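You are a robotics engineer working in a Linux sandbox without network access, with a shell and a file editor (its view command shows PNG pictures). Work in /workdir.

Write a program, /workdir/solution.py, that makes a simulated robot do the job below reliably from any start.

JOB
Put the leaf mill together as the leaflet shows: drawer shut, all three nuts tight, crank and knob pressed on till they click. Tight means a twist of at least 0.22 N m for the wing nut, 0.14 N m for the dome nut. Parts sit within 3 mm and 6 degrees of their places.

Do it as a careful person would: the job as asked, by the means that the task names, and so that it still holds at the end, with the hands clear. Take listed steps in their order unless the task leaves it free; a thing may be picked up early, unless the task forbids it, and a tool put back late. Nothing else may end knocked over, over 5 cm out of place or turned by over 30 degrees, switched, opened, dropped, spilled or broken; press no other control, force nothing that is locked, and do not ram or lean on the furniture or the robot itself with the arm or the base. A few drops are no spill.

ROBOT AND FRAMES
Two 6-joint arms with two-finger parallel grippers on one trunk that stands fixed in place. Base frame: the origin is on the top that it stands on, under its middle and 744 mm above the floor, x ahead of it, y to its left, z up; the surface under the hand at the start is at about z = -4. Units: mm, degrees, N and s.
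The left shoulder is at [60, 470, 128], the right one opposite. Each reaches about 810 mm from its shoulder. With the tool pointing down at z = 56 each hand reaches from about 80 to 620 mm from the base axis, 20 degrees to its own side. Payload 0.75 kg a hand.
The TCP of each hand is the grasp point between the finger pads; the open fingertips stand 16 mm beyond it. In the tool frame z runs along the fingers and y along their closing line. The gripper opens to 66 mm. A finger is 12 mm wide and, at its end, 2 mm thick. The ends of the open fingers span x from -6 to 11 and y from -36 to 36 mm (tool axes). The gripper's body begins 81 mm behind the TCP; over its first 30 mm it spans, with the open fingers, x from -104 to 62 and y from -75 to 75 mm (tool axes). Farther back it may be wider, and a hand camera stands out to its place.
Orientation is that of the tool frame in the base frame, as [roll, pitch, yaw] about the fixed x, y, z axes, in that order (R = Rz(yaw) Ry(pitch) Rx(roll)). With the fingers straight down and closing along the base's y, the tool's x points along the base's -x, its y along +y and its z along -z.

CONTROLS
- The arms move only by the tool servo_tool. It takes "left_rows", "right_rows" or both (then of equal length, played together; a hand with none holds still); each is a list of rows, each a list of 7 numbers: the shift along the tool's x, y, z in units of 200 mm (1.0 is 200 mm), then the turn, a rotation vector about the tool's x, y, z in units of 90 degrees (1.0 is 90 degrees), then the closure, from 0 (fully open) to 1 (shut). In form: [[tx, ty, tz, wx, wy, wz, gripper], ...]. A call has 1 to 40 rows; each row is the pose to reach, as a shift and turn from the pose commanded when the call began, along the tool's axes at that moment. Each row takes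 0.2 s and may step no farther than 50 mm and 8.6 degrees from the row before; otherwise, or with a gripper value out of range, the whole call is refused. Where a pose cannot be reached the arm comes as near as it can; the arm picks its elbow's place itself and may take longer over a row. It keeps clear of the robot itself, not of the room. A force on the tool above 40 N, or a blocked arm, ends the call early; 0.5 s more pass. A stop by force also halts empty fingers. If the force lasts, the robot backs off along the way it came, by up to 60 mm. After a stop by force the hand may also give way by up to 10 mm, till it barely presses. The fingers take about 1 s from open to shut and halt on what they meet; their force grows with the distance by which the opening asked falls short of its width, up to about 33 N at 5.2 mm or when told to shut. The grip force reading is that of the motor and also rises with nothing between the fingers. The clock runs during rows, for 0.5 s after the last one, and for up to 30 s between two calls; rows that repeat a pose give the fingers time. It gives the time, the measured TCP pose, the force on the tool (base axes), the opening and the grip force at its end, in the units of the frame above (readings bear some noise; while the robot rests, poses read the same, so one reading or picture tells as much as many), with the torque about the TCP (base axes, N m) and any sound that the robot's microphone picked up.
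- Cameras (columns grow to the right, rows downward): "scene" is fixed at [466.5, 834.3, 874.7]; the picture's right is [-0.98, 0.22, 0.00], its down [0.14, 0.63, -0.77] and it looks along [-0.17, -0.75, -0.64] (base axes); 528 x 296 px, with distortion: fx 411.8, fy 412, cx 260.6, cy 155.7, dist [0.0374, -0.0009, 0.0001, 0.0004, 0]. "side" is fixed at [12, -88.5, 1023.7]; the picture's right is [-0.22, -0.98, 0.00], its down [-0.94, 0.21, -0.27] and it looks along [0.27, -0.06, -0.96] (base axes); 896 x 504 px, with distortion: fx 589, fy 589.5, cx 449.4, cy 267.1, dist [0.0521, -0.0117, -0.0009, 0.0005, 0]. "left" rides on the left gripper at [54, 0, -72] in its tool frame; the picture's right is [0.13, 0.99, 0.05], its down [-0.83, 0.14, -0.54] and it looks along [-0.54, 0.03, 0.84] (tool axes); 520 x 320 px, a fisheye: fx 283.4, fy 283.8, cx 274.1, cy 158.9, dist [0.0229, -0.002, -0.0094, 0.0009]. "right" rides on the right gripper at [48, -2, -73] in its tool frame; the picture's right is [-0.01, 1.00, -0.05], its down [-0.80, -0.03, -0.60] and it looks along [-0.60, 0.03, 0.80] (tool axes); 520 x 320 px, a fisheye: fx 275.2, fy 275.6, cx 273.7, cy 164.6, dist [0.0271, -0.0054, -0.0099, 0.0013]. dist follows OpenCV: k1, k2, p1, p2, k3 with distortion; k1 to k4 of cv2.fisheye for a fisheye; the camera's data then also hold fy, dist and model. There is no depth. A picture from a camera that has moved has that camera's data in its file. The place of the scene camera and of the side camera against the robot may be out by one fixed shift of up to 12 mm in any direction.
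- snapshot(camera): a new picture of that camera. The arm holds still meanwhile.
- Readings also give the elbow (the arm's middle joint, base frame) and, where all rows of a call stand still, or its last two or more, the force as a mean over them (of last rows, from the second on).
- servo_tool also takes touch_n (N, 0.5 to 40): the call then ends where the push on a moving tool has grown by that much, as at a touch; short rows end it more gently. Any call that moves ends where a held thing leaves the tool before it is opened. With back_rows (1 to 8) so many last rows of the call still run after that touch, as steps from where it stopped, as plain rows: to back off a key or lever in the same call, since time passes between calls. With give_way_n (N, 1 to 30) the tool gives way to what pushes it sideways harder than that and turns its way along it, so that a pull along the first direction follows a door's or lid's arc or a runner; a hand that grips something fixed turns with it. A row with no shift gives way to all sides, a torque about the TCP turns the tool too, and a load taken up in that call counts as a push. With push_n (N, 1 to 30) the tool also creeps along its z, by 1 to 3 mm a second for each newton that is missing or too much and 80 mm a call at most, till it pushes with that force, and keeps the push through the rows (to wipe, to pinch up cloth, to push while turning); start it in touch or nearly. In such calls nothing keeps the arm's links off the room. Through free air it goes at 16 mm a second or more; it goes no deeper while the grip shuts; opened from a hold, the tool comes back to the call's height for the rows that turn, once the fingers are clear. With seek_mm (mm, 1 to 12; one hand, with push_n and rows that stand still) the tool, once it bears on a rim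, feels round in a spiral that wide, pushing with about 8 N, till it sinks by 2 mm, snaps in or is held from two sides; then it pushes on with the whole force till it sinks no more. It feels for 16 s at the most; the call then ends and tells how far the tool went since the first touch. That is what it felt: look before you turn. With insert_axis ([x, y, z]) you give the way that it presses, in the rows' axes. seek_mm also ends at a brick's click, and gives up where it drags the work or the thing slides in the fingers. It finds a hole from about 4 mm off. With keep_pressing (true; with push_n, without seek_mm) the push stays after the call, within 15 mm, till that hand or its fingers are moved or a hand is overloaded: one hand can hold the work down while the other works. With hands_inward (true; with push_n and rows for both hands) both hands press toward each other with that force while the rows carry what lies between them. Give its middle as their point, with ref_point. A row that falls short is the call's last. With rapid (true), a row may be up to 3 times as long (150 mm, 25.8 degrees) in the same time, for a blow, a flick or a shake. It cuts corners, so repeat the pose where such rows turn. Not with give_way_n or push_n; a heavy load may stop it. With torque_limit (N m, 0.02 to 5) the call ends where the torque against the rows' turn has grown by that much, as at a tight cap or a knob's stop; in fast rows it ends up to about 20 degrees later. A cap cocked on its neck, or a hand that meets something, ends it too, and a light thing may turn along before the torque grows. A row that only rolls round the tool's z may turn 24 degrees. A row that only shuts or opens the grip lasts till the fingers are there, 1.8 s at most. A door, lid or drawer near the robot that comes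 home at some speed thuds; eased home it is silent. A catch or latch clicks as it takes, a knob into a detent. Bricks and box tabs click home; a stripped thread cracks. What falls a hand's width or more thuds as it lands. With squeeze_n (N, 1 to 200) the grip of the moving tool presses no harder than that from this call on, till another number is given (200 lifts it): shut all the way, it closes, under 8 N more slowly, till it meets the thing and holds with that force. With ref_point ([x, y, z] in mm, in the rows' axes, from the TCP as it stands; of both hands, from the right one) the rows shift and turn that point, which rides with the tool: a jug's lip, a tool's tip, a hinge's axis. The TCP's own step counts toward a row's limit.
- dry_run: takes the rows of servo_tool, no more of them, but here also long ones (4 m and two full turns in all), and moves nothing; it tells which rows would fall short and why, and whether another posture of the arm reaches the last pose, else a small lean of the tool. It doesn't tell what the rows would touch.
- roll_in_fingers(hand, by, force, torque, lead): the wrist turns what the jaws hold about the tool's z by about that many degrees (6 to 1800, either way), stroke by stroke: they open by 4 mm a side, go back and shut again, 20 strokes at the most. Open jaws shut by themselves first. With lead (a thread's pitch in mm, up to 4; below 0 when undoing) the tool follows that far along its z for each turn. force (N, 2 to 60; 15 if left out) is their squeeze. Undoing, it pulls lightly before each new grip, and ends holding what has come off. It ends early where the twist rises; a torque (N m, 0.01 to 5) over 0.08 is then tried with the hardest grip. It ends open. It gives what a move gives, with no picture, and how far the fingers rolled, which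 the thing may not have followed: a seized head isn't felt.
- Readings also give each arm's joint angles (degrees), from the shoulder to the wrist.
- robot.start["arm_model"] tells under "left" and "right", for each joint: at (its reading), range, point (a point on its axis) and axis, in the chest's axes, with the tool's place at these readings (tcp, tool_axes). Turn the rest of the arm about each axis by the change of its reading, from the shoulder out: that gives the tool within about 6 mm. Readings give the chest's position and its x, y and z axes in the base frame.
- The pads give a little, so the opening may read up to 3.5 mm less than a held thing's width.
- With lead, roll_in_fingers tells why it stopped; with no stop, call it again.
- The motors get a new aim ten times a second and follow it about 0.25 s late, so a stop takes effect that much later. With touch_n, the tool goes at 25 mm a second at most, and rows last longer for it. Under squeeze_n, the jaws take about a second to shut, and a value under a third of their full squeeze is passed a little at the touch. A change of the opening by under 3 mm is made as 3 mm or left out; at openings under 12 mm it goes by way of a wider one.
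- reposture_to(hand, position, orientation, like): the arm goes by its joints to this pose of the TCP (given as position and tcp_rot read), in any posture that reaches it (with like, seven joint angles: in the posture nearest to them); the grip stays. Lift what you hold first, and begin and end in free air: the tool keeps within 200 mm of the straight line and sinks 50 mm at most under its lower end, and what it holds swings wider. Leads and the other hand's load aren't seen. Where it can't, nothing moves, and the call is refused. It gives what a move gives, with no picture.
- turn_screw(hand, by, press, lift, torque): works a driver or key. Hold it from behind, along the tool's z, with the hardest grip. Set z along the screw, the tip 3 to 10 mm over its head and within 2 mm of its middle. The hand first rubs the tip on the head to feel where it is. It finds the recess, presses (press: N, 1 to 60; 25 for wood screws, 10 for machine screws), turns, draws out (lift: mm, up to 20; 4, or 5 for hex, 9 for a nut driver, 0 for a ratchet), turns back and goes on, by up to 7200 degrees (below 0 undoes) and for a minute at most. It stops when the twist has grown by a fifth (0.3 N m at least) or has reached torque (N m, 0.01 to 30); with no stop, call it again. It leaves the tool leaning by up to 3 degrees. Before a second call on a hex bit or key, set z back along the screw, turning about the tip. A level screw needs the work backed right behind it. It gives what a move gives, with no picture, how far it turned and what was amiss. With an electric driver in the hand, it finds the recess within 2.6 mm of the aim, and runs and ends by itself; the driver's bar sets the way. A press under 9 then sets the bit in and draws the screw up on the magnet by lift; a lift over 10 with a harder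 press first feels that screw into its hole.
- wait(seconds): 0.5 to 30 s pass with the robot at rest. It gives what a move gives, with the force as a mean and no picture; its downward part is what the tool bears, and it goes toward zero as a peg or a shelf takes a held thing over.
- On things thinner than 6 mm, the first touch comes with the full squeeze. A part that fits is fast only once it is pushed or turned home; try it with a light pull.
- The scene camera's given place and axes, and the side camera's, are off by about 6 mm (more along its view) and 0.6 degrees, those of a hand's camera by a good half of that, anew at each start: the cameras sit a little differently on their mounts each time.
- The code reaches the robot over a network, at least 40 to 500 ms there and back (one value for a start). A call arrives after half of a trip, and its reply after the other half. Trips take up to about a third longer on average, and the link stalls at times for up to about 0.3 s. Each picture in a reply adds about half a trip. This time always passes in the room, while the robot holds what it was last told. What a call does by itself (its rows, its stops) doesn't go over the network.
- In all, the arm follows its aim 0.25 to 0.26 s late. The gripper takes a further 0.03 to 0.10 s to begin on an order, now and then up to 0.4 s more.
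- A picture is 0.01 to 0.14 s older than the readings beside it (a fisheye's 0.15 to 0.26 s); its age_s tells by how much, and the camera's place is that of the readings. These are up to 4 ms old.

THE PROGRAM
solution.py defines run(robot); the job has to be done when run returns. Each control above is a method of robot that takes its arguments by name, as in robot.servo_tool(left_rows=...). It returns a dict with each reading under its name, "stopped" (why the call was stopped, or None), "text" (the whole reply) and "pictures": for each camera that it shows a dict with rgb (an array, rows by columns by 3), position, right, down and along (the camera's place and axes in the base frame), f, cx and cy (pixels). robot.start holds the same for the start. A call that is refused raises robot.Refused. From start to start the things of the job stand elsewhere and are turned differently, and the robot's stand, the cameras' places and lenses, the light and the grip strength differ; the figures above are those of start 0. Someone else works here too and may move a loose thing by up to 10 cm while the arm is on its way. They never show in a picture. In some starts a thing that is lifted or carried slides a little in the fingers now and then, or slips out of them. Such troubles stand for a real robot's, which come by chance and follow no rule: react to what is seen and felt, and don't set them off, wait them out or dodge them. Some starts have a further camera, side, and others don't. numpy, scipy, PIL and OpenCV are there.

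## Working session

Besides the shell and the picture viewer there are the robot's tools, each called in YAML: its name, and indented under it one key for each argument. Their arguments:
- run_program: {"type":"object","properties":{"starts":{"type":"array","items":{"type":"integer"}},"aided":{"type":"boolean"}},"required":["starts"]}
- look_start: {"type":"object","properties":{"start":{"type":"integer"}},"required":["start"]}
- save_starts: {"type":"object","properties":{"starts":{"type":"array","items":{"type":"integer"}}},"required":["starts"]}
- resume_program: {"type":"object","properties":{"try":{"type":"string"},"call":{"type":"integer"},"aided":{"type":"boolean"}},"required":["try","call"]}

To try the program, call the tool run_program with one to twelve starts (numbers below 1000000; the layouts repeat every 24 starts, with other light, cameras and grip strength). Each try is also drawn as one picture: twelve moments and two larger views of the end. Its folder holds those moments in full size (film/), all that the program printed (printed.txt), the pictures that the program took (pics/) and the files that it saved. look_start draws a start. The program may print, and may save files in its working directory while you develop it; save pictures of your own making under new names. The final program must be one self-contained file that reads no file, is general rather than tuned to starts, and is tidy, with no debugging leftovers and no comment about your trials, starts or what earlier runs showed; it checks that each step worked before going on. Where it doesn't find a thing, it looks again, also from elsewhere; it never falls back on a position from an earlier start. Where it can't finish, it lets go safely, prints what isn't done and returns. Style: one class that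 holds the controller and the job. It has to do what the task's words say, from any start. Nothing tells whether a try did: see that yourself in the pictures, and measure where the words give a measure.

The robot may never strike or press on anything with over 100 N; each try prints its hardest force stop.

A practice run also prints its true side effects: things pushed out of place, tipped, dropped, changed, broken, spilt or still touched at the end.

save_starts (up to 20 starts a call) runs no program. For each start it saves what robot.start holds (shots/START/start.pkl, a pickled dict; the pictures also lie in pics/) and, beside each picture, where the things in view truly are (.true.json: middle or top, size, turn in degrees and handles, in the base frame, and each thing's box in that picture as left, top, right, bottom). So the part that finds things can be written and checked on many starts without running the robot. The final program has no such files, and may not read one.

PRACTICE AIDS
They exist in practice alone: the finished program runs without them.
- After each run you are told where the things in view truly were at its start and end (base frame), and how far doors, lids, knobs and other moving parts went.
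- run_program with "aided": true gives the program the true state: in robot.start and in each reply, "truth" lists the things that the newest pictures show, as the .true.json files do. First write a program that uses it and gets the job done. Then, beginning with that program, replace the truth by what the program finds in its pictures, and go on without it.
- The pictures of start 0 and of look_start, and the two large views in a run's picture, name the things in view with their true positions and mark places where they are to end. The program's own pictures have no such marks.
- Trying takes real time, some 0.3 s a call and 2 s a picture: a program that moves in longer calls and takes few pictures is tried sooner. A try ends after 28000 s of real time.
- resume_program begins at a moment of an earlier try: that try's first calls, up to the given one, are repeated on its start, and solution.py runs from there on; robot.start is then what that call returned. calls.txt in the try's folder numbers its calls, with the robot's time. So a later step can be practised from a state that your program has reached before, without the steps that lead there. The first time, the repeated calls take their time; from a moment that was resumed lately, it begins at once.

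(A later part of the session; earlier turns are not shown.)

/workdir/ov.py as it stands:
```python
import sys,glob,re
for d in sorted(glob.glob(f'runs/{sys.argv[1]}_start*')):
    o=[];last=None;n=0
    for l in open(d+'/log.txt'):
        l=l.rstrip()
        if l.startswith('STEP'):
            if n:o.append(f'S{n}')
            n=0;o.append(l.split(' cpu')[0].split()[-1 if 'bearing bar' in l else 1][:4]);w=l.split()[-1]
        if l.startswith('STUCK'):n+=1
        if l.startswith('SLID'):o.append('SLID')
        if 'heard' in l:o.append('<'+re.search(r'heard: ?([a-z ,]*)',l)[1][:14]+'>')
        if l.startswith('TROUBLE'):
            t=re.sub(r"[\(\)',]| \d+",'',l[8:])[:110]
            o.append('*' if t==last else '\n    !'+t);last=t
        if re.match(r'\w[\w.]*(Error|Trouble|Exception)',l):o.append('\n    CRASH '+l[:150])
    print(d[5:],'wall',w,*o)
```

```bash
cd /workdir; python ov.py 041 | cut -c1-260
```

```text
041_start26 wall 2280 foun draw foot 
    !the foot bearing isnt where it was [mount bring take grip] S2 spin S7 cone S22 ring 
    !the ring burr isnt home [mount] * 
    !the ring burr isnt between the fingers [mount bring grip] * 
    !the hand came down on something [mount bring grip settle] 
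    !the ring burr isnt home [mount] 
    !the ring burr isnt between the fingers [mount bring grip] SLID 
    !the ring burr isnt home [mount] SLID * 
    CRASH lib.Trouble: the ring burr isn't home
041_start30 wall 5138 foun draw foot 
    !the foot bearing isnt home [mount] S1 spin cone ring S1 spac spac S1 clam S2 wing wing hopp bar flan nylo cran SLID <snap> S1 dome knob <snap> end
041_start31 wall 5378 foun draw 
    !the dome nut isnt where it was [fit_drawer insert_drawer check_place] SLID S3 foot S1 spin cone ring spac spac clam S4 wing wing hopp bar flan S2 nylo cran <snap> S1 dome S2 knob <snap> end
041_start32 wall 1596 foun draw foot 
    !the foot bearing isnt between the fingers [mount bring take grip] * * * * 
    !the foot bearing isnt where it was [mount bring take grip] spin 
    !the spindle isnt where it was [mount is_seated] 
    !the spindle isnt between the fingers [mount bring take grip] * * * * * * * 
    CRASH lib.Trouble: the spindle isn't between the fingers
041_start33 wall 3517 foun draw SLID 
    !the drawer doesnt go in [fit_drawer insert_drawer] SLID * SLID S90 foot spin cone ring spac spac clam 
    !the clamp plate isnt where it was [mount bring check_load] 
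    !the clamp plate isnt between the fingers [mount bring grip] * * * * * * * 
    CRASH lib.Trouble: the clamp plate isn't between the fingers
041_start34 wall 1419 foun draw foot spin SLID S1 cone 
    !the cone burr isnt where it was [mount bring take check_load] S10 ring 
    !the ring burr isnt home [mount] 
    !the ring burr isnt between the fingers [mount bring grip] * * 
    !the ring burr isnt where it was [mount is_seated] 
    !the hand came down on something [mount bring grip settle] SLID 
    !the ring burr isnt home [mount] * SLID 
    !the hand came down on something [mount bring settle] 
    CRASH lib.Trouble: the hand came down on something
041_start35 wall 4687 foun draw foot spin cone ring spac spac clam wing wing 
    !the hand came down on something [fit_wing_nut settle] hopp bar flan S1 nylo cran SLID SLID <snap> S2 dome knob <snap> end
041_start36 wall 4797 foun draw foot spin cone 
    !the cone burr isnt where it was [mount bring take grip] S2 ring 
    !the hand came down on something [mount bring prepare move_aside take grip settle] S1 spac S1 spac clam SLID wing wing hopp bar flan S4 nylo S1 cran SLID <snap> S2 dome knob <snap> end
041_start37 wall 3168 foun foot 
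    !the foot bearing isnt where it was [act check_load] cone 
    !the cone burr isnt where it was [act check_load] spac 
    !the spacer isnt where it was [act check_load] 
    !the spacer isnt where it was [act prepare move_aside check_place] wing 
    !the wing nut isnt where it was [act check_load] bar 
    !the bearing bar isnt where it was [act check_load] flan 
    !the flanged bush isnt where it was [act check_load] nylo 
    !the nylon collar isnt where it was [act check_load] cran 
    !the crank isnt where it was [act check_load] dome 
    !the dome nut isnt where it was [act check_load] 
    !the hand was stopped on its way [act prepare move_aside take grip travel] * * 
    !the hand met something [act prepare move_aside take grip settle] 
    !the hand came down on something [act prepare move_aside take grip settle] * knob 
    !the knob isnt where it was [act check_load] SLID 
    !the knob has slid in the fingers [act prepare move_aside take check_grip check_grip] spin 
    !the spindle isnt where it was [act check_load] 
    !the spindle cant be brought within reach [act prepare move_aside] * * * * * * * ring 
    !the ring burr isnt where it was [act check_load] hopp 
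    !the hopper isnt where it was [act check_load]
041_start38 wall 3151 foun foot 
    !the foot bearing isnt where it was [act check_load] cone 
    !the cone burr isnt where it was [act check_load] spac 
    !the spacer isnt where it was [act take grip] 
    !the spacer isnt where it was [act check_load] wing 
    !the wing nut isnt where it was [act check_load] bar 
    !the bearing bar isnt where it was [act check_load] 
    !the bearing bar cant be brought within reach [act prepare move_aside] * * * * * * * flan 
    !the flanged bush isnt where it was [act check_load] nylo 
    !the nylon collar isnt where it was [act check_load] cran 
    !the crank isnt where it was [act check_load] dome 
    !the dome nut isnt where it was [act check_load] knob 
    !the knob isnt where it was [act check_load] 
    !the hand was stopped on its way [act prepare move_aside take grip travel] * * * * * * * spin 
    !the spindle isnt where it was [act check_load] 
    !the spindle cant be brought within reach [act prepare move_aside] * * * * * * * ring 
    !the ring burr isnt where it was [act check_load] hopp 
    !the hopper isnt where it was [act check_load]
```

```bash
cd /workdir; cat src/e_parts.py src/z1_move.py
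```

```text
# ---------------------------------------------------------------- the parts, at their middle size

FRONT, SILL, SOCKET_TOP, DECK, STUD_TOP, STUD_SPAN = -47.0, 12.6, 66.9, 72.4, 123.8, 73.5
PLATE_REST, PLATE_TOP = 12.5, 107.7
SPINDLE_FOOT, SPINDLE_LENGTH, CRANK_FOOT, CRANK_TOP, CRANK_THROW = 62.4, 145.0, 184.1, 195.0, 78.3


def tube(outer, inner, low, high):
    return lathe((inner, low), (outer, low), (outer, high), (inner, high))


def stud(low, high, thread, y=0.0):
    return lathe((0, low), (3.6, low), (3.6, high - thread, 0), (3.9, high - thread + 1), (3.9, high - 1, 0),
                 (3, high), (0, high), at=pose(EY * y))


def build_forms():
    """The shape of each thing. Its origin lies in the middle of its foot, its z points up,
    and in the finished mill all are turned alike."""
    wings = []
    for yaw in (0, 180):
        end = upright((0, 0, 0), yaw) @ pose((0, 13.6, 15.2), turn(EX * 47))
        wings += [block(1.8, (-10, 0), 4.9, at=end),
                  lathe((0, -1.8), (5, -1.8), (5, 1.8), (0, 1.8), at=end @ pose(axes=turn(EY * 90)))]
    return {
        "base": shape(block((FRONT, 49.7), 93, (55.3, DECK)), block((FRONT, 49.7), (40.4, 93), (SILL, 55.3)),
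                      block((FRONT, 49.7), (-93, -40.4), (SILL, 55.3)), block((40, 49.7), 40.4, (SILL, 55.3)),
                      block((-55.3, 58), 105, (0, SILL)), tube(32.2, 28.6, DECK, 76.4),
                      *[stud(DECK, STUD_TOP, 18, side * STUD_SPAN) for side in (-1, 1)],
                      holes=[lathe((12.2, 55.3), (19.2, 55.3), (19.2, DECK), (0, DECK), (0, 58.7), (9, 58.7),
                                   (9, SOCKET_TOP), (12.2, SOCKET_TOP))]),
        "drawer": shape(block((0, 80.5), 38.5, (0, 3)), block((0, 80.5), (35.7, 38.5), (3, 39.7)),
                        block((0, 80.5), (-38.5, -35.7), (3, 39.7)), block((77.7, 80.5), 35.7, (3, 39.7)),
                        block((0, 2.8), 35.7, (3, 39.7)), block((-8.5, 0), 44.3, (0, 44)),
                        lathe((0, 8.5), (3.5, 8.5), (3.5, 13), (8.3, 16), (8.3, 25), (6.5, 26.5), (0, 26.5),
                              at=pose((0, 0, 22.8), turn(EY * -90)))),
        "clamp plate": shape(block(28.1, 89, (0, 8.1)), holes=[
            rod(17.9, 0, 8.1), rod(4.3, 0, 8.1, 0, STUD_SPAN), rod(4.3, 0, 8.1, 0, -STUD_SPAN)]),
        "hopper": shape(lathe((14.1, 0), (16.8, 0), (16.8, 7), (25.9, 7), (33.3, 20, 0), (39.5, 32, 0), (43.2, 44, 0),
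                              (45, 56), (42.2, 56), (40.4, 44, 0), (36.5, 32, 0), (29.8, 20, 0), (21, 11, 0), (14.1, 10))),
        "peg block": shape(block(24.3, 24.3, (0, 32.5)), holes=[rod(4.3, 4, 32.5)]),
        "bearing bar": shape(block(11.6, 51.6, (8, 15.3)), block(11.6, (47.1, 51.6), (0, 8)),
                             block(11.6, (-51.6, -47.1), (0, 8)), holes=[rod(6.9, 8, 15.3)]),
        "crank": shape(tube(10.4, 4.2, 0, 10.9), block(7, (5 - CRANK_THROW, -7), (0, 10.9)),
                       rod(9.6, 0, 10.9, 0, -CRANK_THROW), rod(2.9, 10.9, 31.3, 0, -CRANK_THROW)),
        "ring burr": shape(lathe((19.5, 0), (27, 0), (27, 27), (20.7, 27))),
        "cone burr": shape(lathe((4.4, 0), (17.8, 0), (9.3, 18.6, 0), (9.3, 25.4), (4.4, 25.4))),
        "foot bearing": shape(lathe((0, 0), (8.4, 0), (8.4, 23.4), (4.3, 23.4), (4.3, 4), (0, 4))),
        "spacer": shape(tube(8.6, 4.2, 0, 26.8)),
        "wing nut": shape(tube(7.9, 3.9, 0, 11.4), *wings),
        "flanged bush": shape(lathe((3.9, 0), (6.3, 0), (6.3, 6.5), (11.4, 6.5), (11.4, 14.3), (3.9, 14.3))),
        "nylon collar": shape(tube(10.6, 3.9, 0, 11.6)),
        "dome nut": shape(lathe((0, 0), (12.9, 0), (12.9, 11, 0), (11.6, 15, 0), (7.3, 18.5, 0), (0, 20.3, 0))),
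        "knob": shape(lathe((0, 0), (8.9, 0), (8.9, 9.8, 0), (12, 14, 0), (13.7, 23, 0), (12.1, 29.9),
                            (6, 32.4, 0), (0, 33, 0))),
        "spindle": shape(stud(0, SPINDLE_LENGTH, 13))}


def pinch(width, tip, x=0.0, y=0.0, yaws=(0,), leans=(0,), roll=0.0, gap=7.0, spare=False):
    """Ways to take a part: the pads close on that width at x, y and reach down to the height
    tip. They come down with a gap to each side. A spare way serves only to move it about."""
    return [SimpleNamespace(width=width, point=np.array([x, y, tip]), lean=lean, gap=gap, spare=spare,
                            axes=turn(EX * roll) @ hand_axes(yaw, lean)) for yaw in yaws for lean in leans]


def round_pinch(width, tip, yaws=(0,), gap=7.0):
    """From above, or aslant where something is in the way."""
    return pinch(width, tip, yaws=yaws, gap=gap) + pinch(width, tip, yaws=yaws, leans=(-20, 20, 35), gap=5, spare=True)


def righting_pinch(width, low, high, lean=45, yaws=(0,)):
    """Steep ways between two heights, to stand up a part that has fallen on its side or on its head."""
    return [grasp for angle, tip in ((lean, low), (90, (low + high) / 2 - 5.5), (135, high - 13.4))
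            for side in (1, -1) for grasp in pinch(width, tip, -1.5 * side, 0, yaws, (angle * side,), gap=5, spare=True)]


def hand_on(grasp, scale):
    """The tool's pose in the frame of the part that it takes."""
    corner = abs(grasp.axes[2] * [5.5, 0, 4]).sum()
    return pose(grasp.point * scale + EZ * corner - grasp.axes @ (PAD - 4 * EZ), grasp.axes)


def fingertips(yaw, lean=0.0):
    """The tool's pose with the middle between the fingertips at the origin."""
    return pose(axes=hand_axes(yaw, lean)) @ pose(-PAD)


def kind(tint, period=0, grasps=(), count=1, two_faced=False):
    """tint: the colour against the table's. period: the turn after which it looks the same, 0 if round.
    two_faced: it is the same upside down."""
    return SimpleNamespace(tint=np.array(tint), period=period, grasps=list(grasps), count=count, two_faced=two_faced,
                           shiny=tint is BRASS)


BRASS, GLARE, RED, WOOD = (-0.5, 0.15, 0.75), (0.3, -0.08, 0.1), (-0.37, 0.57, -0.16), (-0.38, 0.14, 0.2)
BAR_END = pinch(23.2, 11, y=-38, yaws=(90,), leans=(0, 20), gap=5, spare=True)
KINDS = {
    "base": kind(WOOD, 360),
    "drawer": kind(WOOD, 360, [grasp for y in (-17, 17) for grasp in pinch(11.3, 22, -2.85, y, (90, -90), (0, 20, -20))]),
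    "clamp plate": kind(RED, 180, pinch(56.2, 1.5, yaws=(90,), leans=(24, 30), gap=4)
                        + pinch(11, 0.5, 22.6, yaws=(90, -90), leans=(0, 20), gap=5, spare=True), two_faced=True),
    "hopper": kind((-1.2, 0.55, 0.62), 0, pinch(5.6, 41, y=41, yaws=(0, 180), roll=-15)
                   + pinch(5.6, 40, y=41.5, yaws=(0, 180), leans=(35, -35), roll=-15, spare=True)
                   + pinch(33.6, -5, leans=(120, -120), gap=5, spare=True)),
    "peg block": kind(WOOD, 90),
    "bearing bar": kind(RED, 180, round_pinch(23.2, 5, (90,)) + BAR_END),
    "crank": kind((-0.46, -0.11, -0.2), 360, round_pinch(20.8, 2.5, (90, -90))
                  + pinch(14, 2.5, y=-40, yaws=(90, -90), spare=True)),
    "ring burr": kind((-0.7, -0.06, -0.14), 0, pinch(54, 14, leans=(26, 31, 36), gap=5)
                      + pinch(7.5, 14, y=23.3, yaws=(0, 180), leans=(0, -15), gap=5, spare=True) + righting_pinch(54, 7, 20)),
    "cone burr": kind((-0.35, -0.03, -0.04), 0, pinch(18.6, 17.5, leans=(26, 32))
                      + pinch(18.6, 18, leans=(0, -15), spare=True) + righting_pinch(18.6, 18, 25, 62)),
    "spacer": kind((-0.9, -0.06, -0.16), 0, round_pinch(17.2, 14) + righting_pinch(17.2, 8, 19), 2, two_faced=True),
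    "knob": kind((-0.75, 0.12, -0.14), 0, round_pinch(27.4, 16, (90,)) + righting_pinch(27.4, 15, 31)),
    "nylon collar": kind((0.35, -0.08, -0.2), 0, round_pinch(21.2, 3) + righting_pinch(21.2, 1, 10.6), two_faced=True),
    "dome nut": kind(BRASS, 0, round_pinch(25.8, 3) + righting_pinch(25.8, 1, 14)),
    "foot bearing": kind(BRASS, 0, round_pinch(16.8, 14, gap=5) + righting_pinch(16.8, 6, 18)),
    "flanged bush": kind(BRASS, 0, round_pinch(22.8, 7.5) + righting_pinch(22.8, 5, 13.6)),
    "wing nut": kind(BRASS, 180, round_pinch(15.8, 3, (90,)) + righting_pinch(37, 8.5, 19.5, yaws=(0, 14, -14)), 2),
    "spindle": kind((-0.3, 0.0, 0.0), 0, pinch(7, 85) + pinch(7, 68, -3.6, leans=(45,))
                    + pinch(7, 68, 3.6, leans=(-45,)) + pinch(7, 67, -1, leans=(90,), spare=True))}


def step(name, z, y=0.0, stops=(), loose=0, tight=0.0, rim=0.0, period=None):
    """A step of the leaflet: the part's foot goes to y, z in the mill. On the way down it first meets something
    at the first of the stops. The others are heights where it may have caught; it passes the loose ones with room
    to spare. If the last mm are tight, it is pressed home by a rim of that width. period: the turns that are as
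    good at the goal."""
    return SimpleNamespace(name=name, y=y, z=z, stops=stops, loose=loose, tight=tight, rim=rim, thing=None, tries=0,
                           snug=False, period=KINDS[name].period if period is None else period)


def on_spindle(step):
    return step.y == 0 and step.stops[0] > 190


WING_NUT_TWIST, DOME_NUT_TWIST = 0.42, 0.28  # N m as read, with a margin for the wrist's friction
DOWN_STUD, DOWN_SPINDLE = (STUD_TOP, 120, 115, 110, 105, 100), (207.3, 203, 198, 193, 188)
STEPS = [
    step("drawer", SILL, stops=(SILL + 25,)),
    step("foot bearing", 58.7, stops=(SOCKET_TOP,), tight=4.2, rim=12.7),
    step("spindle", SPINDLE_FOOT, stops=(82.1, 78, 73, 68)),
    step("cone burr", 82.1, stops=(*DOWN_SPINDLE, 183, 178, 173)),
    step("ring burr", DECK, stops=(207.3, 203, 81), loose=2, tight=3, rim=47.7),
    *[step("spacer", DECK, side * STUD_SPAN, (*DOWN_STUD, 95)) for side in (1, -1)],
    step("clamp plate", 99.5, stops=(207.3, 203, 127, *DOWN_STUD[1:-1]), loose=2),
    *[step("wing nut", 115.9, side * STUD_SPAN, DOWN_STUD[:2], period=0) for side in (1, -1)],
    step("hopper", 100.6, stops=(207.3, 203, 111, 104), loose=2),
    step("bearing bar", 148.9, stops=(199.3, 195, 190, 160, 153)),
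    step("flanged bush", 157.8, stops=(*DOWN_SPINDLE, 167), tight=2.5, rim=16),
    step("nylon collar", 172.1, stops=DOWN_SPINDLE),
    step("crank", CRANK_FOOT, stops=DOWN_SPINDLE[:-1], tight=4.5, rim=15.5),
    step("dome nut", 196, stops=DOWN_SPINDLE[:1], tight=7.5),
    step("knob", CRANK_TOP, -CRANK_THROW, (215.5, 211.5), tight=12, period=180)]

# The leaflet leans behind the mill; these points, in the mill's frame, keep the hands off it.
LEAFLET = np.array([(200 + 0.55 * z, y, z) for y in np.arange(-255, 230, 6.0) for z in np.arange(0, 290, 6.0)])


# ---------------------------------------------------------------- the robot and the job

class Trouble(Exception):
    """A step didn't work out."""


class Lost(Trouble):
    """A part isn't where it should be."""

    def __init__(self, thing):
        super().__init__(f"the {thing.name} isn't where it was")
        self.thing = thing


class MillBuilder:
    """Drives both arms, keeps track of the parts and puts the mill together."""

    def __init__(self, robot):
        self.robot, self.things, self.clicked = robot, [], False
        self.steps = [SimpleNamespace(**vars(step)) for step in STEPS]
        self.table, self.scale, self.mill, self.forms = -5.0, 1.0, None, build_forms()
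        self.right, self.left = self.arms = [SimpleNamespace(
            name=name, errors=0 * ERROR_SPREAD, closure=0.0, load=None, grip=None, busy=False, mounts=[]) for name in SIDES]
        self.note(robot.start)
        for arm in self.arms:
            self.lose_aim(arm)

    # ------------------------------------------------------------ moving

    def note(self, reply):
        """Takes over the readings of a reply."""
        for arm in self.arms:
            axes = Rotation.from_euler("xyz", reply[f"{arm.name}_tcp_rot"], degrees=True).as_matrix()
            arm.read = pose(reply[f"{arm.name}_position"], axes)
            arm.joints = joints_at(arm.name, arm.read)
            arm.tool = tool_poses(arm.name, arm.joints[None], arm.errors)[0]
            arm.opening, arm.force = reply[f"{arm.name}_opening"], np.array(reply[f"{arm.name}_ft_force"])
            arm.torque = np.array(reply[f"{arm.name}_wrist_torque"])
        heard = reply.get("text", "").partition("heard:")[2]
        self.clicked |= "snap" in heard or "click" in heard
        return reply

    def lose_aim(self, arm):
        """Estimates the commanded pose after the robot has changed it by itself."""
        torques = joint_torques(arm.name, arm.joints, -arm.force, 0 * EZ)
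        arm.aim, arm.landings = read_pose(arm.name, arm.joints + joint_lag(arm.joints, np.zeros(6)) + torques * JOINT_GIVE), 0

    @staticmethod
    def rows(arm, aims):
        rows, twist = [], 0 * EZ
        for move in inverse(arm.aim) @ aims:
            short = turn_of(move[:3, :3])
            twist = min(short, short - 360 * unit(short), key=lambda way: length(way - twist))
            rows.append(np.r_[move[:3, 3] / 200, twist / 90, arm.closure].tolist())
        return {f"{arm.name}_rows": rows}

    def command(self, arm, aims, **options):
        """Plays commanded poses as rows. The reply tells under "cut" whether they were cut short."""
        for first in range(0, len(aims), 20):
            reply = self.note(self.robot.servo_tool(**self.rows(arm, aims[first:first + 20]), **options))
            reply["cut"] = bool(reply["stopped"]) or "now the measured one" in reply["text"]
            if reply["cut"]:
                self.lose_aim(arm)
                break
            arm.aim = aims[:first + 20][-1]
        return reply

    def follow(self, arm, path, push=None, **options):
        """Leads the joints' readings along a path, each aimed ahead by its lag. In free air, the
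        landing corrects what is known of the commanded pose. In touch, push is the force to build up."""
        aims, last, way = [arm.aim], arm.joints, np.zeros(6)
        for count, joints in enumerate(path, 1):
            way, last = np.clip(way + (joints - last) / 0.08, -1, 1), joints
            pressed = 0 if push is None else JOINT_GIVE * joint_torques(arm.name, joints, push * count / len(path), PAD)
            lag = joint_lag(joints, np.clip(way + pressed / 0.15, -1, 1)) + pressed
            aims += line(aims[-1], read_pose(arm.name, joints + lag), 48, 8.3)
        reply = self.command(arm, aims[1:] + aims[-1:] * 2, **options)
        if push is None and not reply["cut"]:
            arm.landings += 1
            miss = inverse(read_pose(arm.name, last)) @ arm.read
            gain = max(0.3, 1 / arm.landings) * min(1, (2 + 8 / arm.landings) / length(miss[:3, 3]))
            arm.aim = arm.aim @ pose(miss[:3, 3] * gain, turn(turn_of(miss[:3, :3]) * gain))
            print("      miss", arm.read[:3, :3] @ miss[:3, 3]) #D
        return reply

    def glide(self, arm, goal, step=10.0, **options):
        """Moves the tool along a straight line, by step mm a row."""
        path = joints_for(arm, line(arm.tool, goal, step, max(2, step / 3), ease=True))
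        if leeway(path).min() < -3:
            raise Trouble("a pose is out of reach")
        return self.follow(arm, path, **options)

    def settle(self, arm, goal, within=0.6):
        """Brings the tool to a pose in free air, trying again where it lands off."""
        for _ in range(5):
            if self.glide(arm, goal, 6)["stopped"]:
                raise Trouble("the hand met something")
            if length((goal[:3, 3] - arm.tool[:3, 3]) * [1, 1, 0.4]) < within:
                return
            if arm.force[2] > 10 and arm.tool[2, 3] > goal[2, 3] + 3:
                raise Trouble("the hand came down on something")

    def swing(self, arm, goal):
        """Goes to a pose by the joints, without regard to what stands on the table."""
        if self.follow(arm, joint_path(arm, arm.joints, joints_for(arm, [goal])[0]))["stopped"]:
            raise Trouble("the hand met something")

    def room(self, left_out=None, *more):
        """A measure of how far points in the tool frame stay from everything, at many tool poses."""
        tree = cKDTree(np.vstack([apply(self.mill.pose, LEAFLET), *more] + [
            apply(thing.pose, thing.form.skin * thing.scale) for thing in self.things if thing is not left_out]),
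            balanced_tree=False)

        def clearance(tools, points, most=25.0):
            placed = points @ np.swapaxes(tools[..., :3, :3], -1, -2) + tools[..., None, :3, 3]
            return np.minimum(tree.query(placed, distance_upper_bound=most)[0].min(-1), most)

        return clearance

    def is_allowed(self, arm, tool):
        """Whether the robot lets the hand go that near to its own body."""
        nearer = shifted(tool, 5 * unit((shoulder(arm.name) - tool[:3, 3]) * [1, 1, 0]))
        joints = joints_for(arm, [shifted(nearer, EZ * height) for height in (100, 50, 0)])
        path = [read_pose(arm.name, angles) for angles in (*np.linspace(arm.joints, joints[0], 4)[1:], *joints[1:])]
        short_rows = self.robot.dry_run(**self.rows(arm, path))["text"].partition("(")[0]
        return str(len(path)) not in short_rows

    def travel(self, arm, goal):
        """Goes up, across and down to a pose, as high as is needed to clear everything."""
        points, clearance = hand_points(arm.opening), self.room(arm.load)
        if arm.load:
            skin = arm.load.form.skin
            points = np.vstack([points, apply(arm.grip, skin[::1 + len(skin) // 500] * arm.load.scale)])
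        ends = np.array([arm.tool, goal])
        wanted, best = min(18.0, clearance(ends, points).min() + 8), None
        for height in ends[:, 2, 3].max() + np.arange(0, 260, 15):
            tops = within_reach(arm, shifted(ends, np.outer(height - ends[:, 2, 3], EZ)))
            rise, fall = (joints_for(arm, line(*pair, 25, 7, ease=True)) for pair in ((arm.tool, tops[0]), (tops[1], goal)))
            across = np.array(joint_path(arm, rise[-1], joints_for(arm, tops)[1]))
            tools = tool_poses(arm.name, np.linspace(across[0], across[-1], 2 * len(across)), arm.errors)
            room = min(clearance(tools, points).min(), (tools[:, 2, :3] @ points.T + tools[:, 2, 3:]).min() - self.table)
            room += 3 * min(0, 2 + leeway(np.vstack([rise, fall])).min())
            if best is None or room > best[0]:
                best = room, np.vstack([rise, across, fall])
            if room >= wanted:
                break
        if best[0] < 3:
            raise Trouble("there is no free way")
        if self.follow(arm, best[1])["stopped"]:
            raise Trouble("the hand was stopped on its way")

    def open_to(self, arm, opening, **options):
        """Sets the fingers, with the arm at rest."""
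        arm.closure = float(np.clip(1 - opening / 66, 0, 1))
        return self.command(arm, [arm.aim] * 2, **options)

    def park(self, arm):
        if length((arm.tool - PARKED[arm.name])[:3, 3]) > 30 and not arm.busy:
            self.travel(arm, PARKED[arm.name])

    def make_way_for(self, arm):
        self.park(self.left if arm is self.right else self.right)
```

```bash
cd /workdir; cat src/z2_see.py
```

```text
    # ------------------------------------------------------------ seeing

    def look(self, arm):
        """Takes a picture with a hand's camera."""
        picture = self.robot.snapshot(camera=arm.name)["pictures"][arm.name]
        if len(arm.mounts) < 10:
            axes = np.transpose([picture["right"], picture["down"], picture["along"]])
            arm.mounts.append(inverse(arm.read) @ pose(picture["position"], axes))
            mean = np.mean(arm.mounts, axis=0)
            arm.mount = pose(mean[:3, 3], Rotation.from_matrix(mean[:3, :3]).as_matrix())
            arm.focal = np.array([picture["f"], picture["fy"]])
        view = SimpleNamespace(arm=arm, joints=arm.joints, rgb=np.asarray(picture["rgb"], np.uint8),
                               dist=picture["dist"], middle=np.array([picture["cx"], picture["cy"]]))
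        view.opening = arm.opening #D
        place_view(view)
        view.edges, view.clear = edge_field(view.rgb), clear_of_fingers(view, arm.opening)
        return view

    def look_at(self, arm, spot, count=2, distance=125.0, yaw=None):
        """Pictures of a spot from about that far and from different sides, the first one towards yaw."""
        yaws, leans, ranges = np.mgrid[0:360:20, -20:21:10, 0:121:30].reshape(3, -1)
        tools = np.array([pose(spot, hand_axes(*angles)) @ pose((distance + more) * np.array([0.62, 0, -0.78]) - [50, 0, -72])
                          for *angles, more in zip(yaws, leans, ranges)])
        joints, points = joints_for(arm, tools), hand_points(66)
        merit = -ranges / 30 - np.abs(leans) / 25 - np.abs(joints[:, 5]) / 200
        merit[(leeway(joints) < 4) | (tools[:, 2, 3] < self.table + 55) | (self.cramping(arm, tools) > 0)] = -np.inf
        clearance, wanted, views = self.room(), heading(-arm.tool[:3, 0]) if yaw is None else yaw, []
        while len(views) < count and np.isfinite(merit.max()):
            best = np.argmax(merit - np.abs(wrapped(yaws - wanted)) / (200 if yaw is None else 30))
            if clearance(shifted(tools[best], np.outer((0, 40), EZ)), points).min() > 14:
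                self.travel(arm, tools[best])
                if arm.closure:
                    self.open_to(arm, 66)
                views.append(self.look(arm))
                merit -= np.maximum(0, 1 - np.abs(wrapped(yaws - yaws[best])) / 80) * 6
            merit[best] = -np.inf
        return views

    def survey(self):
        """Pictures of the whole table, taken with both hands."""
        views = []
        for arm in (self.left, self.right):
            if self.things:
                self.make_way_for(arm)
            arm.closure = 0.0
            for x, y, z, yaw, lean, roll in LOOKOUTS[arm.name]:
                tool = pose((x, y, z), hand_axes(yaw, lean) @ turn(EX * roll))
                if self.things:
                    self.travel(arm, within_reach(arm, shifted(tool[None], EZ * max(0, 275 - z)))[0])
                else:
                    self.swing(arm, tool)
                views.append(self.look(arm))
        return views

    def calibrate(self, views, rounds):
        self.table, disagreement = calibrate(self.arms, views, self.table, rounds)
        print("cal", self.table, disagreement) #D
        for arm in self.arms:
            arm.tool = tool_poses(arm.name, arm.joints[None], arm.errors)[0]
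        if disagreement > 1:
            raise Trouble("the pictures of the table don't agree")

    def new_thing(self, name):
        return SimpleNamespace(name=name, kind=KINDS[name], form=self.forms[name], scale=self.scale, pose=None,
                               on_mill=False, tried=[], slides=0)

    def named(self, name):
        return next(thing for thing in self.things if thing.name == name)

    def nearer_arm(self, spot):
        return self.left if length((spot - shoulder("right"))[:2]) > 560 and spot[1] > 0 else self.right

    def neighbours(self, thing, frame):
        """The things that may hide some of this one."""
        return [other for other in self.things if other is not thing and length(
            other.pose[:2, 3] - frame[:2, 3]) < other.form.radius + thing.form.radius + other.form.top]

    def likeness(self, thing, frame, views):
        """How well edges and colour in the views bear out a thing at that pose: over 0.4 if it is there."""
        return agreement(thing, frame, views, others=self.neighbours(thing, frame))[0] - colour_penalty(
            thing, tint_of(thing, frame, views))

    def is_free(self, thing, frame):
        """Whether a thing could be there without reaching into another or into the leaflet."""
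        points = apply(frame, thing.form.core * thing.scale)
        x, y, _ = apply(inverse(self.mill.pose), points.mean(0))
        return not (x > 205 and -230 < y < 200) and not any(
            is_solid(other.form, apply(inverse(other.pose), points) / other.scale).mean() > 0.15
            for other in self.neighbours(thing, frame))

    def likely_poses(self, thing, chart, views, rests):
        """The likeliest poses of a thing on the chart, the best one first."""
        spots, results = [], []
        for rest in rests:
            period = thing.kind.period if abs(rest[2, 2]) > 0.99 else 360
            yaws = np.arange(0, period or 1, min(12, 260 / thing.form.radius))
            spots += [(score, frame, period) for score, frame in chart.spots(thing, rest, yaws, 60) if self.is_free(thing, frame)]
        for _, frame, period in sorted(spots, key=lambda spot: -spot[0])[:4 + len(rests)]:
            near = nearest_views(thing, frame, views, 4)
            if period and thing.form.radius < 25 > thing.form.top:
                turns = upright(apply(frame, thing.form.middle), np.arange(0, period, 12)) @ shifted(frame, -apply(frame, thing.form.middle))
                frame = max(turns, key=lambda turned: agreement(thing, turned, near)[0])
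            frame, quality = fit(thing, frame, near, [3, 3, 0, 0, 0, 8 * bool(period)], reaches=(2, 1.2), about=pose(frame[:3, 3]))
            results.append((self.likeness(thing, frame, near) + (quality - 0.5) / 2, frame))
        results.sort(key=lambda result: -result[0])
        print("likely", thing.name, *[f"{l:.2f}{f[:2, 3].round()}" for l, f in results[:2]]) #D
        return [frame for _, frame in results]

    def chart_things(self, views):
        """Finds the mill's base, which tells the size of all parts, and then the parts."""
        chart = Chart(views, self.table, *TABLE)
        self.mill, guesses = self.new_thing("base"), []
        for self.mill.scale in np.arange(0.9, 1.15, 0.02):
            guesses.append((*chart.spots(self.mill, pose(EZ * self.table), np.arange(-16, 17, 2), 1)[0], self.mill.scale))
        _, frame, self.mill.scale = max(guesses, key=lambda guess: guess[0])
        self.mill.pose, _ = fit(self.mill, frame, nearest_views(self.mill, frame, views, 8), [5, 5, 0, 0, 0, 5], grow=3)
        self.scale, self.things = self.mill.scale, [self.mill]
        for name in list(KINDS)[1:]:
            for _ in range(KINDS[name].count):
                thing = self.new_thing(name)
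                if name == "spindle":
                    thing.pose = self.in_peg_block()
                else:
                    rest = pose(EZ * (self.table + PLATE_REST * self.scale * (name == "clamp plate")))
                    thing.pose = self.likely_poses(thing, chart, views, [rest])[0]
                self.things.append(thing)

    def in_peg_block(self):
        return shifted(self.named("peg block").pose, EZ * 4.5 * self.scale)

    def find_things(self):
        """Finds everything from high up. Then closer views refine the calibration and the base's place."""
        views = self.survey()
        self.calibrate(views, CALIBRATION_ROUNDS)
        self.chart_things(views)
        close = self.look_at(self.right, self.seat(0, DECK)[:3, 3], 5, 170)
        spots = [thing.pose[:3, 3] for thing in self.things if thing.form.radius < 30]
        for arm in self.arms:
            self.make_way_for(arm)
            own = [spot for spot in spots if self.nearer_arm(spot) is arm] + [np.array([x, 40, self.table]) for x in (170, 330)]
            for number, spot in enumerate(sorted(own, key=lambda spot: abs(spot[1]))):
                views += self.look_at(arm, spot, 1, 164, heading(spot - shoulder(arm.name)) + 70 * (number % 3 - 1))
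        self.make_way_for(self.right)
        table = self.table
        self.calibrate(views + close, CALIBRATION_ROUNDS[-1:])
        for thing in self.things:
            thing.pose = shifted(thing.pose, EZ * (self.table - table))
        self.mill.pose, quality = fit(self.mill, self.mill.pose, close, [3, 3, 0.05, 0, 0, 3], grow=2, reaches=(2, 1.5, 1.2))
        print("base", quality, self.mill.pose[:3, 3], heading(self.mill.pose[:3, 0]), self.mill.scale, self.scale) #D
        if quality < 0.2:
            raise Trouble("the mill's base isn't found")
        self.scale = self.mill.scale
        for thing in self.things:
            thing.scale = self.scale
        self.plate_rest = apply(self.named("clamp plate").pose, table_grid((-55, -80), (56, 81), 10, 0).reshape(-1, 3))

    def refit(self, thing, views):
        """Fits a resting thing anew near where it was last seen. Tells whether it is there."""
        if thing.name == "spindle" and thing.pose[2, 2] > 0.9:
            there = self.refit(self.named("peg block"), views)
            thing.pose = pose(self.in_peg_block()[:3, 3], thing.pose[:3, :3])
            return there
        others, turns = self.neighbours(thing, thing.pose), thing.kind.period > 0 or abs(thing.pose[2, 2]) < 0.99
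        frame, _ = locate(thing, thing.pose, views, [3, 3, 0, 0, 0, 4 * turns], others, pose(thing.pose[:3, 3]))
        likeness = self.likeness(thing, frame, views)
        print("refit", thing.name, round(likeness, 2), frame[:3, 3] - thing.pose[:3, 3]) #D
        if likeness > 0.27:
            thing.pose = frame
        for view in views: self.show(view, thing, "pre") #D
        return likeness > 0.27

    def find_again(self, thing):
        """Looks for a thing where it was last seen, then round there, and then all over the table."""
        step, last = next(step for step in self.steps if step.thing is thing), thing.pose
        thing.on_mill = length((last - self.goal_of(step))[:2, 3]) < 15 and step.name != "drawer"
        if thing.on_mill:
            with suppress(Lost):
                self.is_seated(step)
                return
        thing.on_mill, spot = False, np.append(last[:2, 3], self.table)
        rests = [shifted(rest, EZ * self.table) for rest in resting_poses(thing)]
        if thing.name == "clamp plate":
            rests.append(pose(EZ * (self.table + PLATE_REST * self.scale)))
        for wide in (False, True):
            arm = self.nearer_arm(spot)
            self.make_way_for(arm)
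            views = self.survey() if wide else self.look_at(arm, spot, 4, 270)
            chart = Chart(views, self.table, *(TABLE if wide else np.clip([spot[:2] - 190, spot[:2] + 190], *TABLE)))
            for frame in self.likely_poses(thing, chart, views, rests)[:2 + wide]:
                thing.pose, arm = frame, self.nearer_arm(frame[:3, 3])
                self.make_way_for(arm)
                middle, size = middle_of(thing), max(thing.form.radius, thing.form.top / 2)
                views = self.look_at(arm, middle, 3, 125 + size)
                chart = Chart(views, self.table, middle - size - 40, middle + size + 40)
                thing.pose = (self.likely_poses(thing, chart, views, rests) or [frame])[0]
                if self.refit(thing, views):
                    return
        thing.pose = last
        raise Trouble(f"the {thing.name} isn't found")

    def check_place(self, spot, radius, left_out):
        """Makes sure that nothing has been moved on to a place: the loose things round it are where they were."""
        near = [thing for thing in self.things if thing.kind.grasps and not thing.on_mill and thing is not left_out
                and length((thing.pose[:3, 3] - spot)[:2]) < 100 + radius + thing.form.radius]
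        self.make_way_for(arm := self.nearer_arm(spot))
        views = self.look_at(arm, spot, 3, 300) if near else []
        for thing in near:
            if self.likeness(thing, thing.pose, nearest_views(thing, thing.pose, views, 2)) < 0.25:
                self.make_way_for(arm := self.nearer_arm(thing.pose[:3, 3]))
                if not self.refit(thing, self.look_at(arm, thing.pose[:3, 3], 1, 170 + thing.form.radius)):
                    raise Lost(thing)

    def check_grip(self, arm):
        """Sees how the load sits in the fingers. A small part that has slid is hard to judge, so it is taken anew."""
        thing, view, pads, held = arm.load, self.look(arm), arm.tool @ pose(PAD - 4 * EZ), arm.tool @ arm.grip
        play = {"hopper": [1.5, 0.7, 0.7, 2, 2.5, 6], "drawer": [1.5, 0.4, 0.3, 0.3, 1, 1]}.get(
            thing.name, [1.5, 0.4, 0.15, 0.3, 0.5, 1.0 * bool(thing.kind.period)])
        (firm, quality), (loose, loose_quality) = (locate(thing, held, [view], spread, about=pads)
                                                   for spread in (play, np.maximum(play, [3, 0, 3, 0, 8, 0])))
        small = max(thing.form.radius, thing.form.top) < 40
        shift = (inverse(pads) @ firm @ inverse(held) @ pads)[0, 3]
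        slid = loose_quality > quality + 0.12 + 0.12 * small or abs(shift) > 1.8
        thing.pose = loose if slid else firm
        d = inverse(arm.tool) @ thing.pose #D
        print("SLID\n" * int(slid) + "grip", thing.name, round(quality, 2), round(loose_quality, 2), round(shift, 1), d[:3, 3] - arm.grip[:3, 3], turn_of(d[:3, :3] @ arm.grip[:3, :3].T)) #D
        arm.grip = inverse(arm.tool) @ thing.pose
        self.show(view, thing, "held") #D
        thing.slides += slid
        if slid and small and thing.slides < 3 and not thing.on_mill:
            raise Trouble(f"the {thing.name} has slid in the fingers")

    def find_spindle(self):
        """Sees how the spindle leans in its foot bearing."""
        spindle, views = self.named("spindle"), self.look_at(self.right, self.seat(0, 195)[:3, 3], 2, 135)
        old = spindle.pose #D
        spindle.pose, quality = locate(spindle, self.seat(0, SPINDLE_FOOT), views, [0.2, 0.2, 0.05, 2.5, 2.5, 0],
                                       self.neighbours(spindle, spindle.pose))
        print("spindle", round(quality, 2), "tip", spindle.pose[:2, 2] * 145, "moved", (spindle.pose - old)[:2, 2] * 145) #D
        for view in views: self.show(view, spindle, "spin") #D
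        self.tell("spindle") #D
        return quality

    def measure(self, thing, spread, yaw=None, about=None):
        """Sees from two sides how a part sits on the mill. Returns the share of its edges matched."""
        top = apply(thing.pose, thing.form.middle * [1, 1, 1.7] * thing.scale)
        views = self.look_at(self.right, top, 2, 120 + thing.form.radius / 2, yaw)
        near, far = (locate(thing, thing.pose, views, np.multiply(spread, wider), self.neighbours(thing, thing.pose), about)
                     for wider in (1, [2, 2, 3, 2, 2, 4]))
        thing.pose, quality = far if far[1] > near[1] + 0.1 else near
        print("measure", thing.name, round(near[1], 2), round(far[1], 2), apply(inverse(self.mill.pose), thing.pose[:3, 3]) / self.scale, turn_of((inverse(self.mill.pose) @ thing.pose)[:3, :3])[2].round(1), "tilt", arccos(thing.pose[2, 2]).round(1)) #D
        for view in views: self.show(view, thing, "seat") #D
        self.tell(thing.name) #D
        return quality
```

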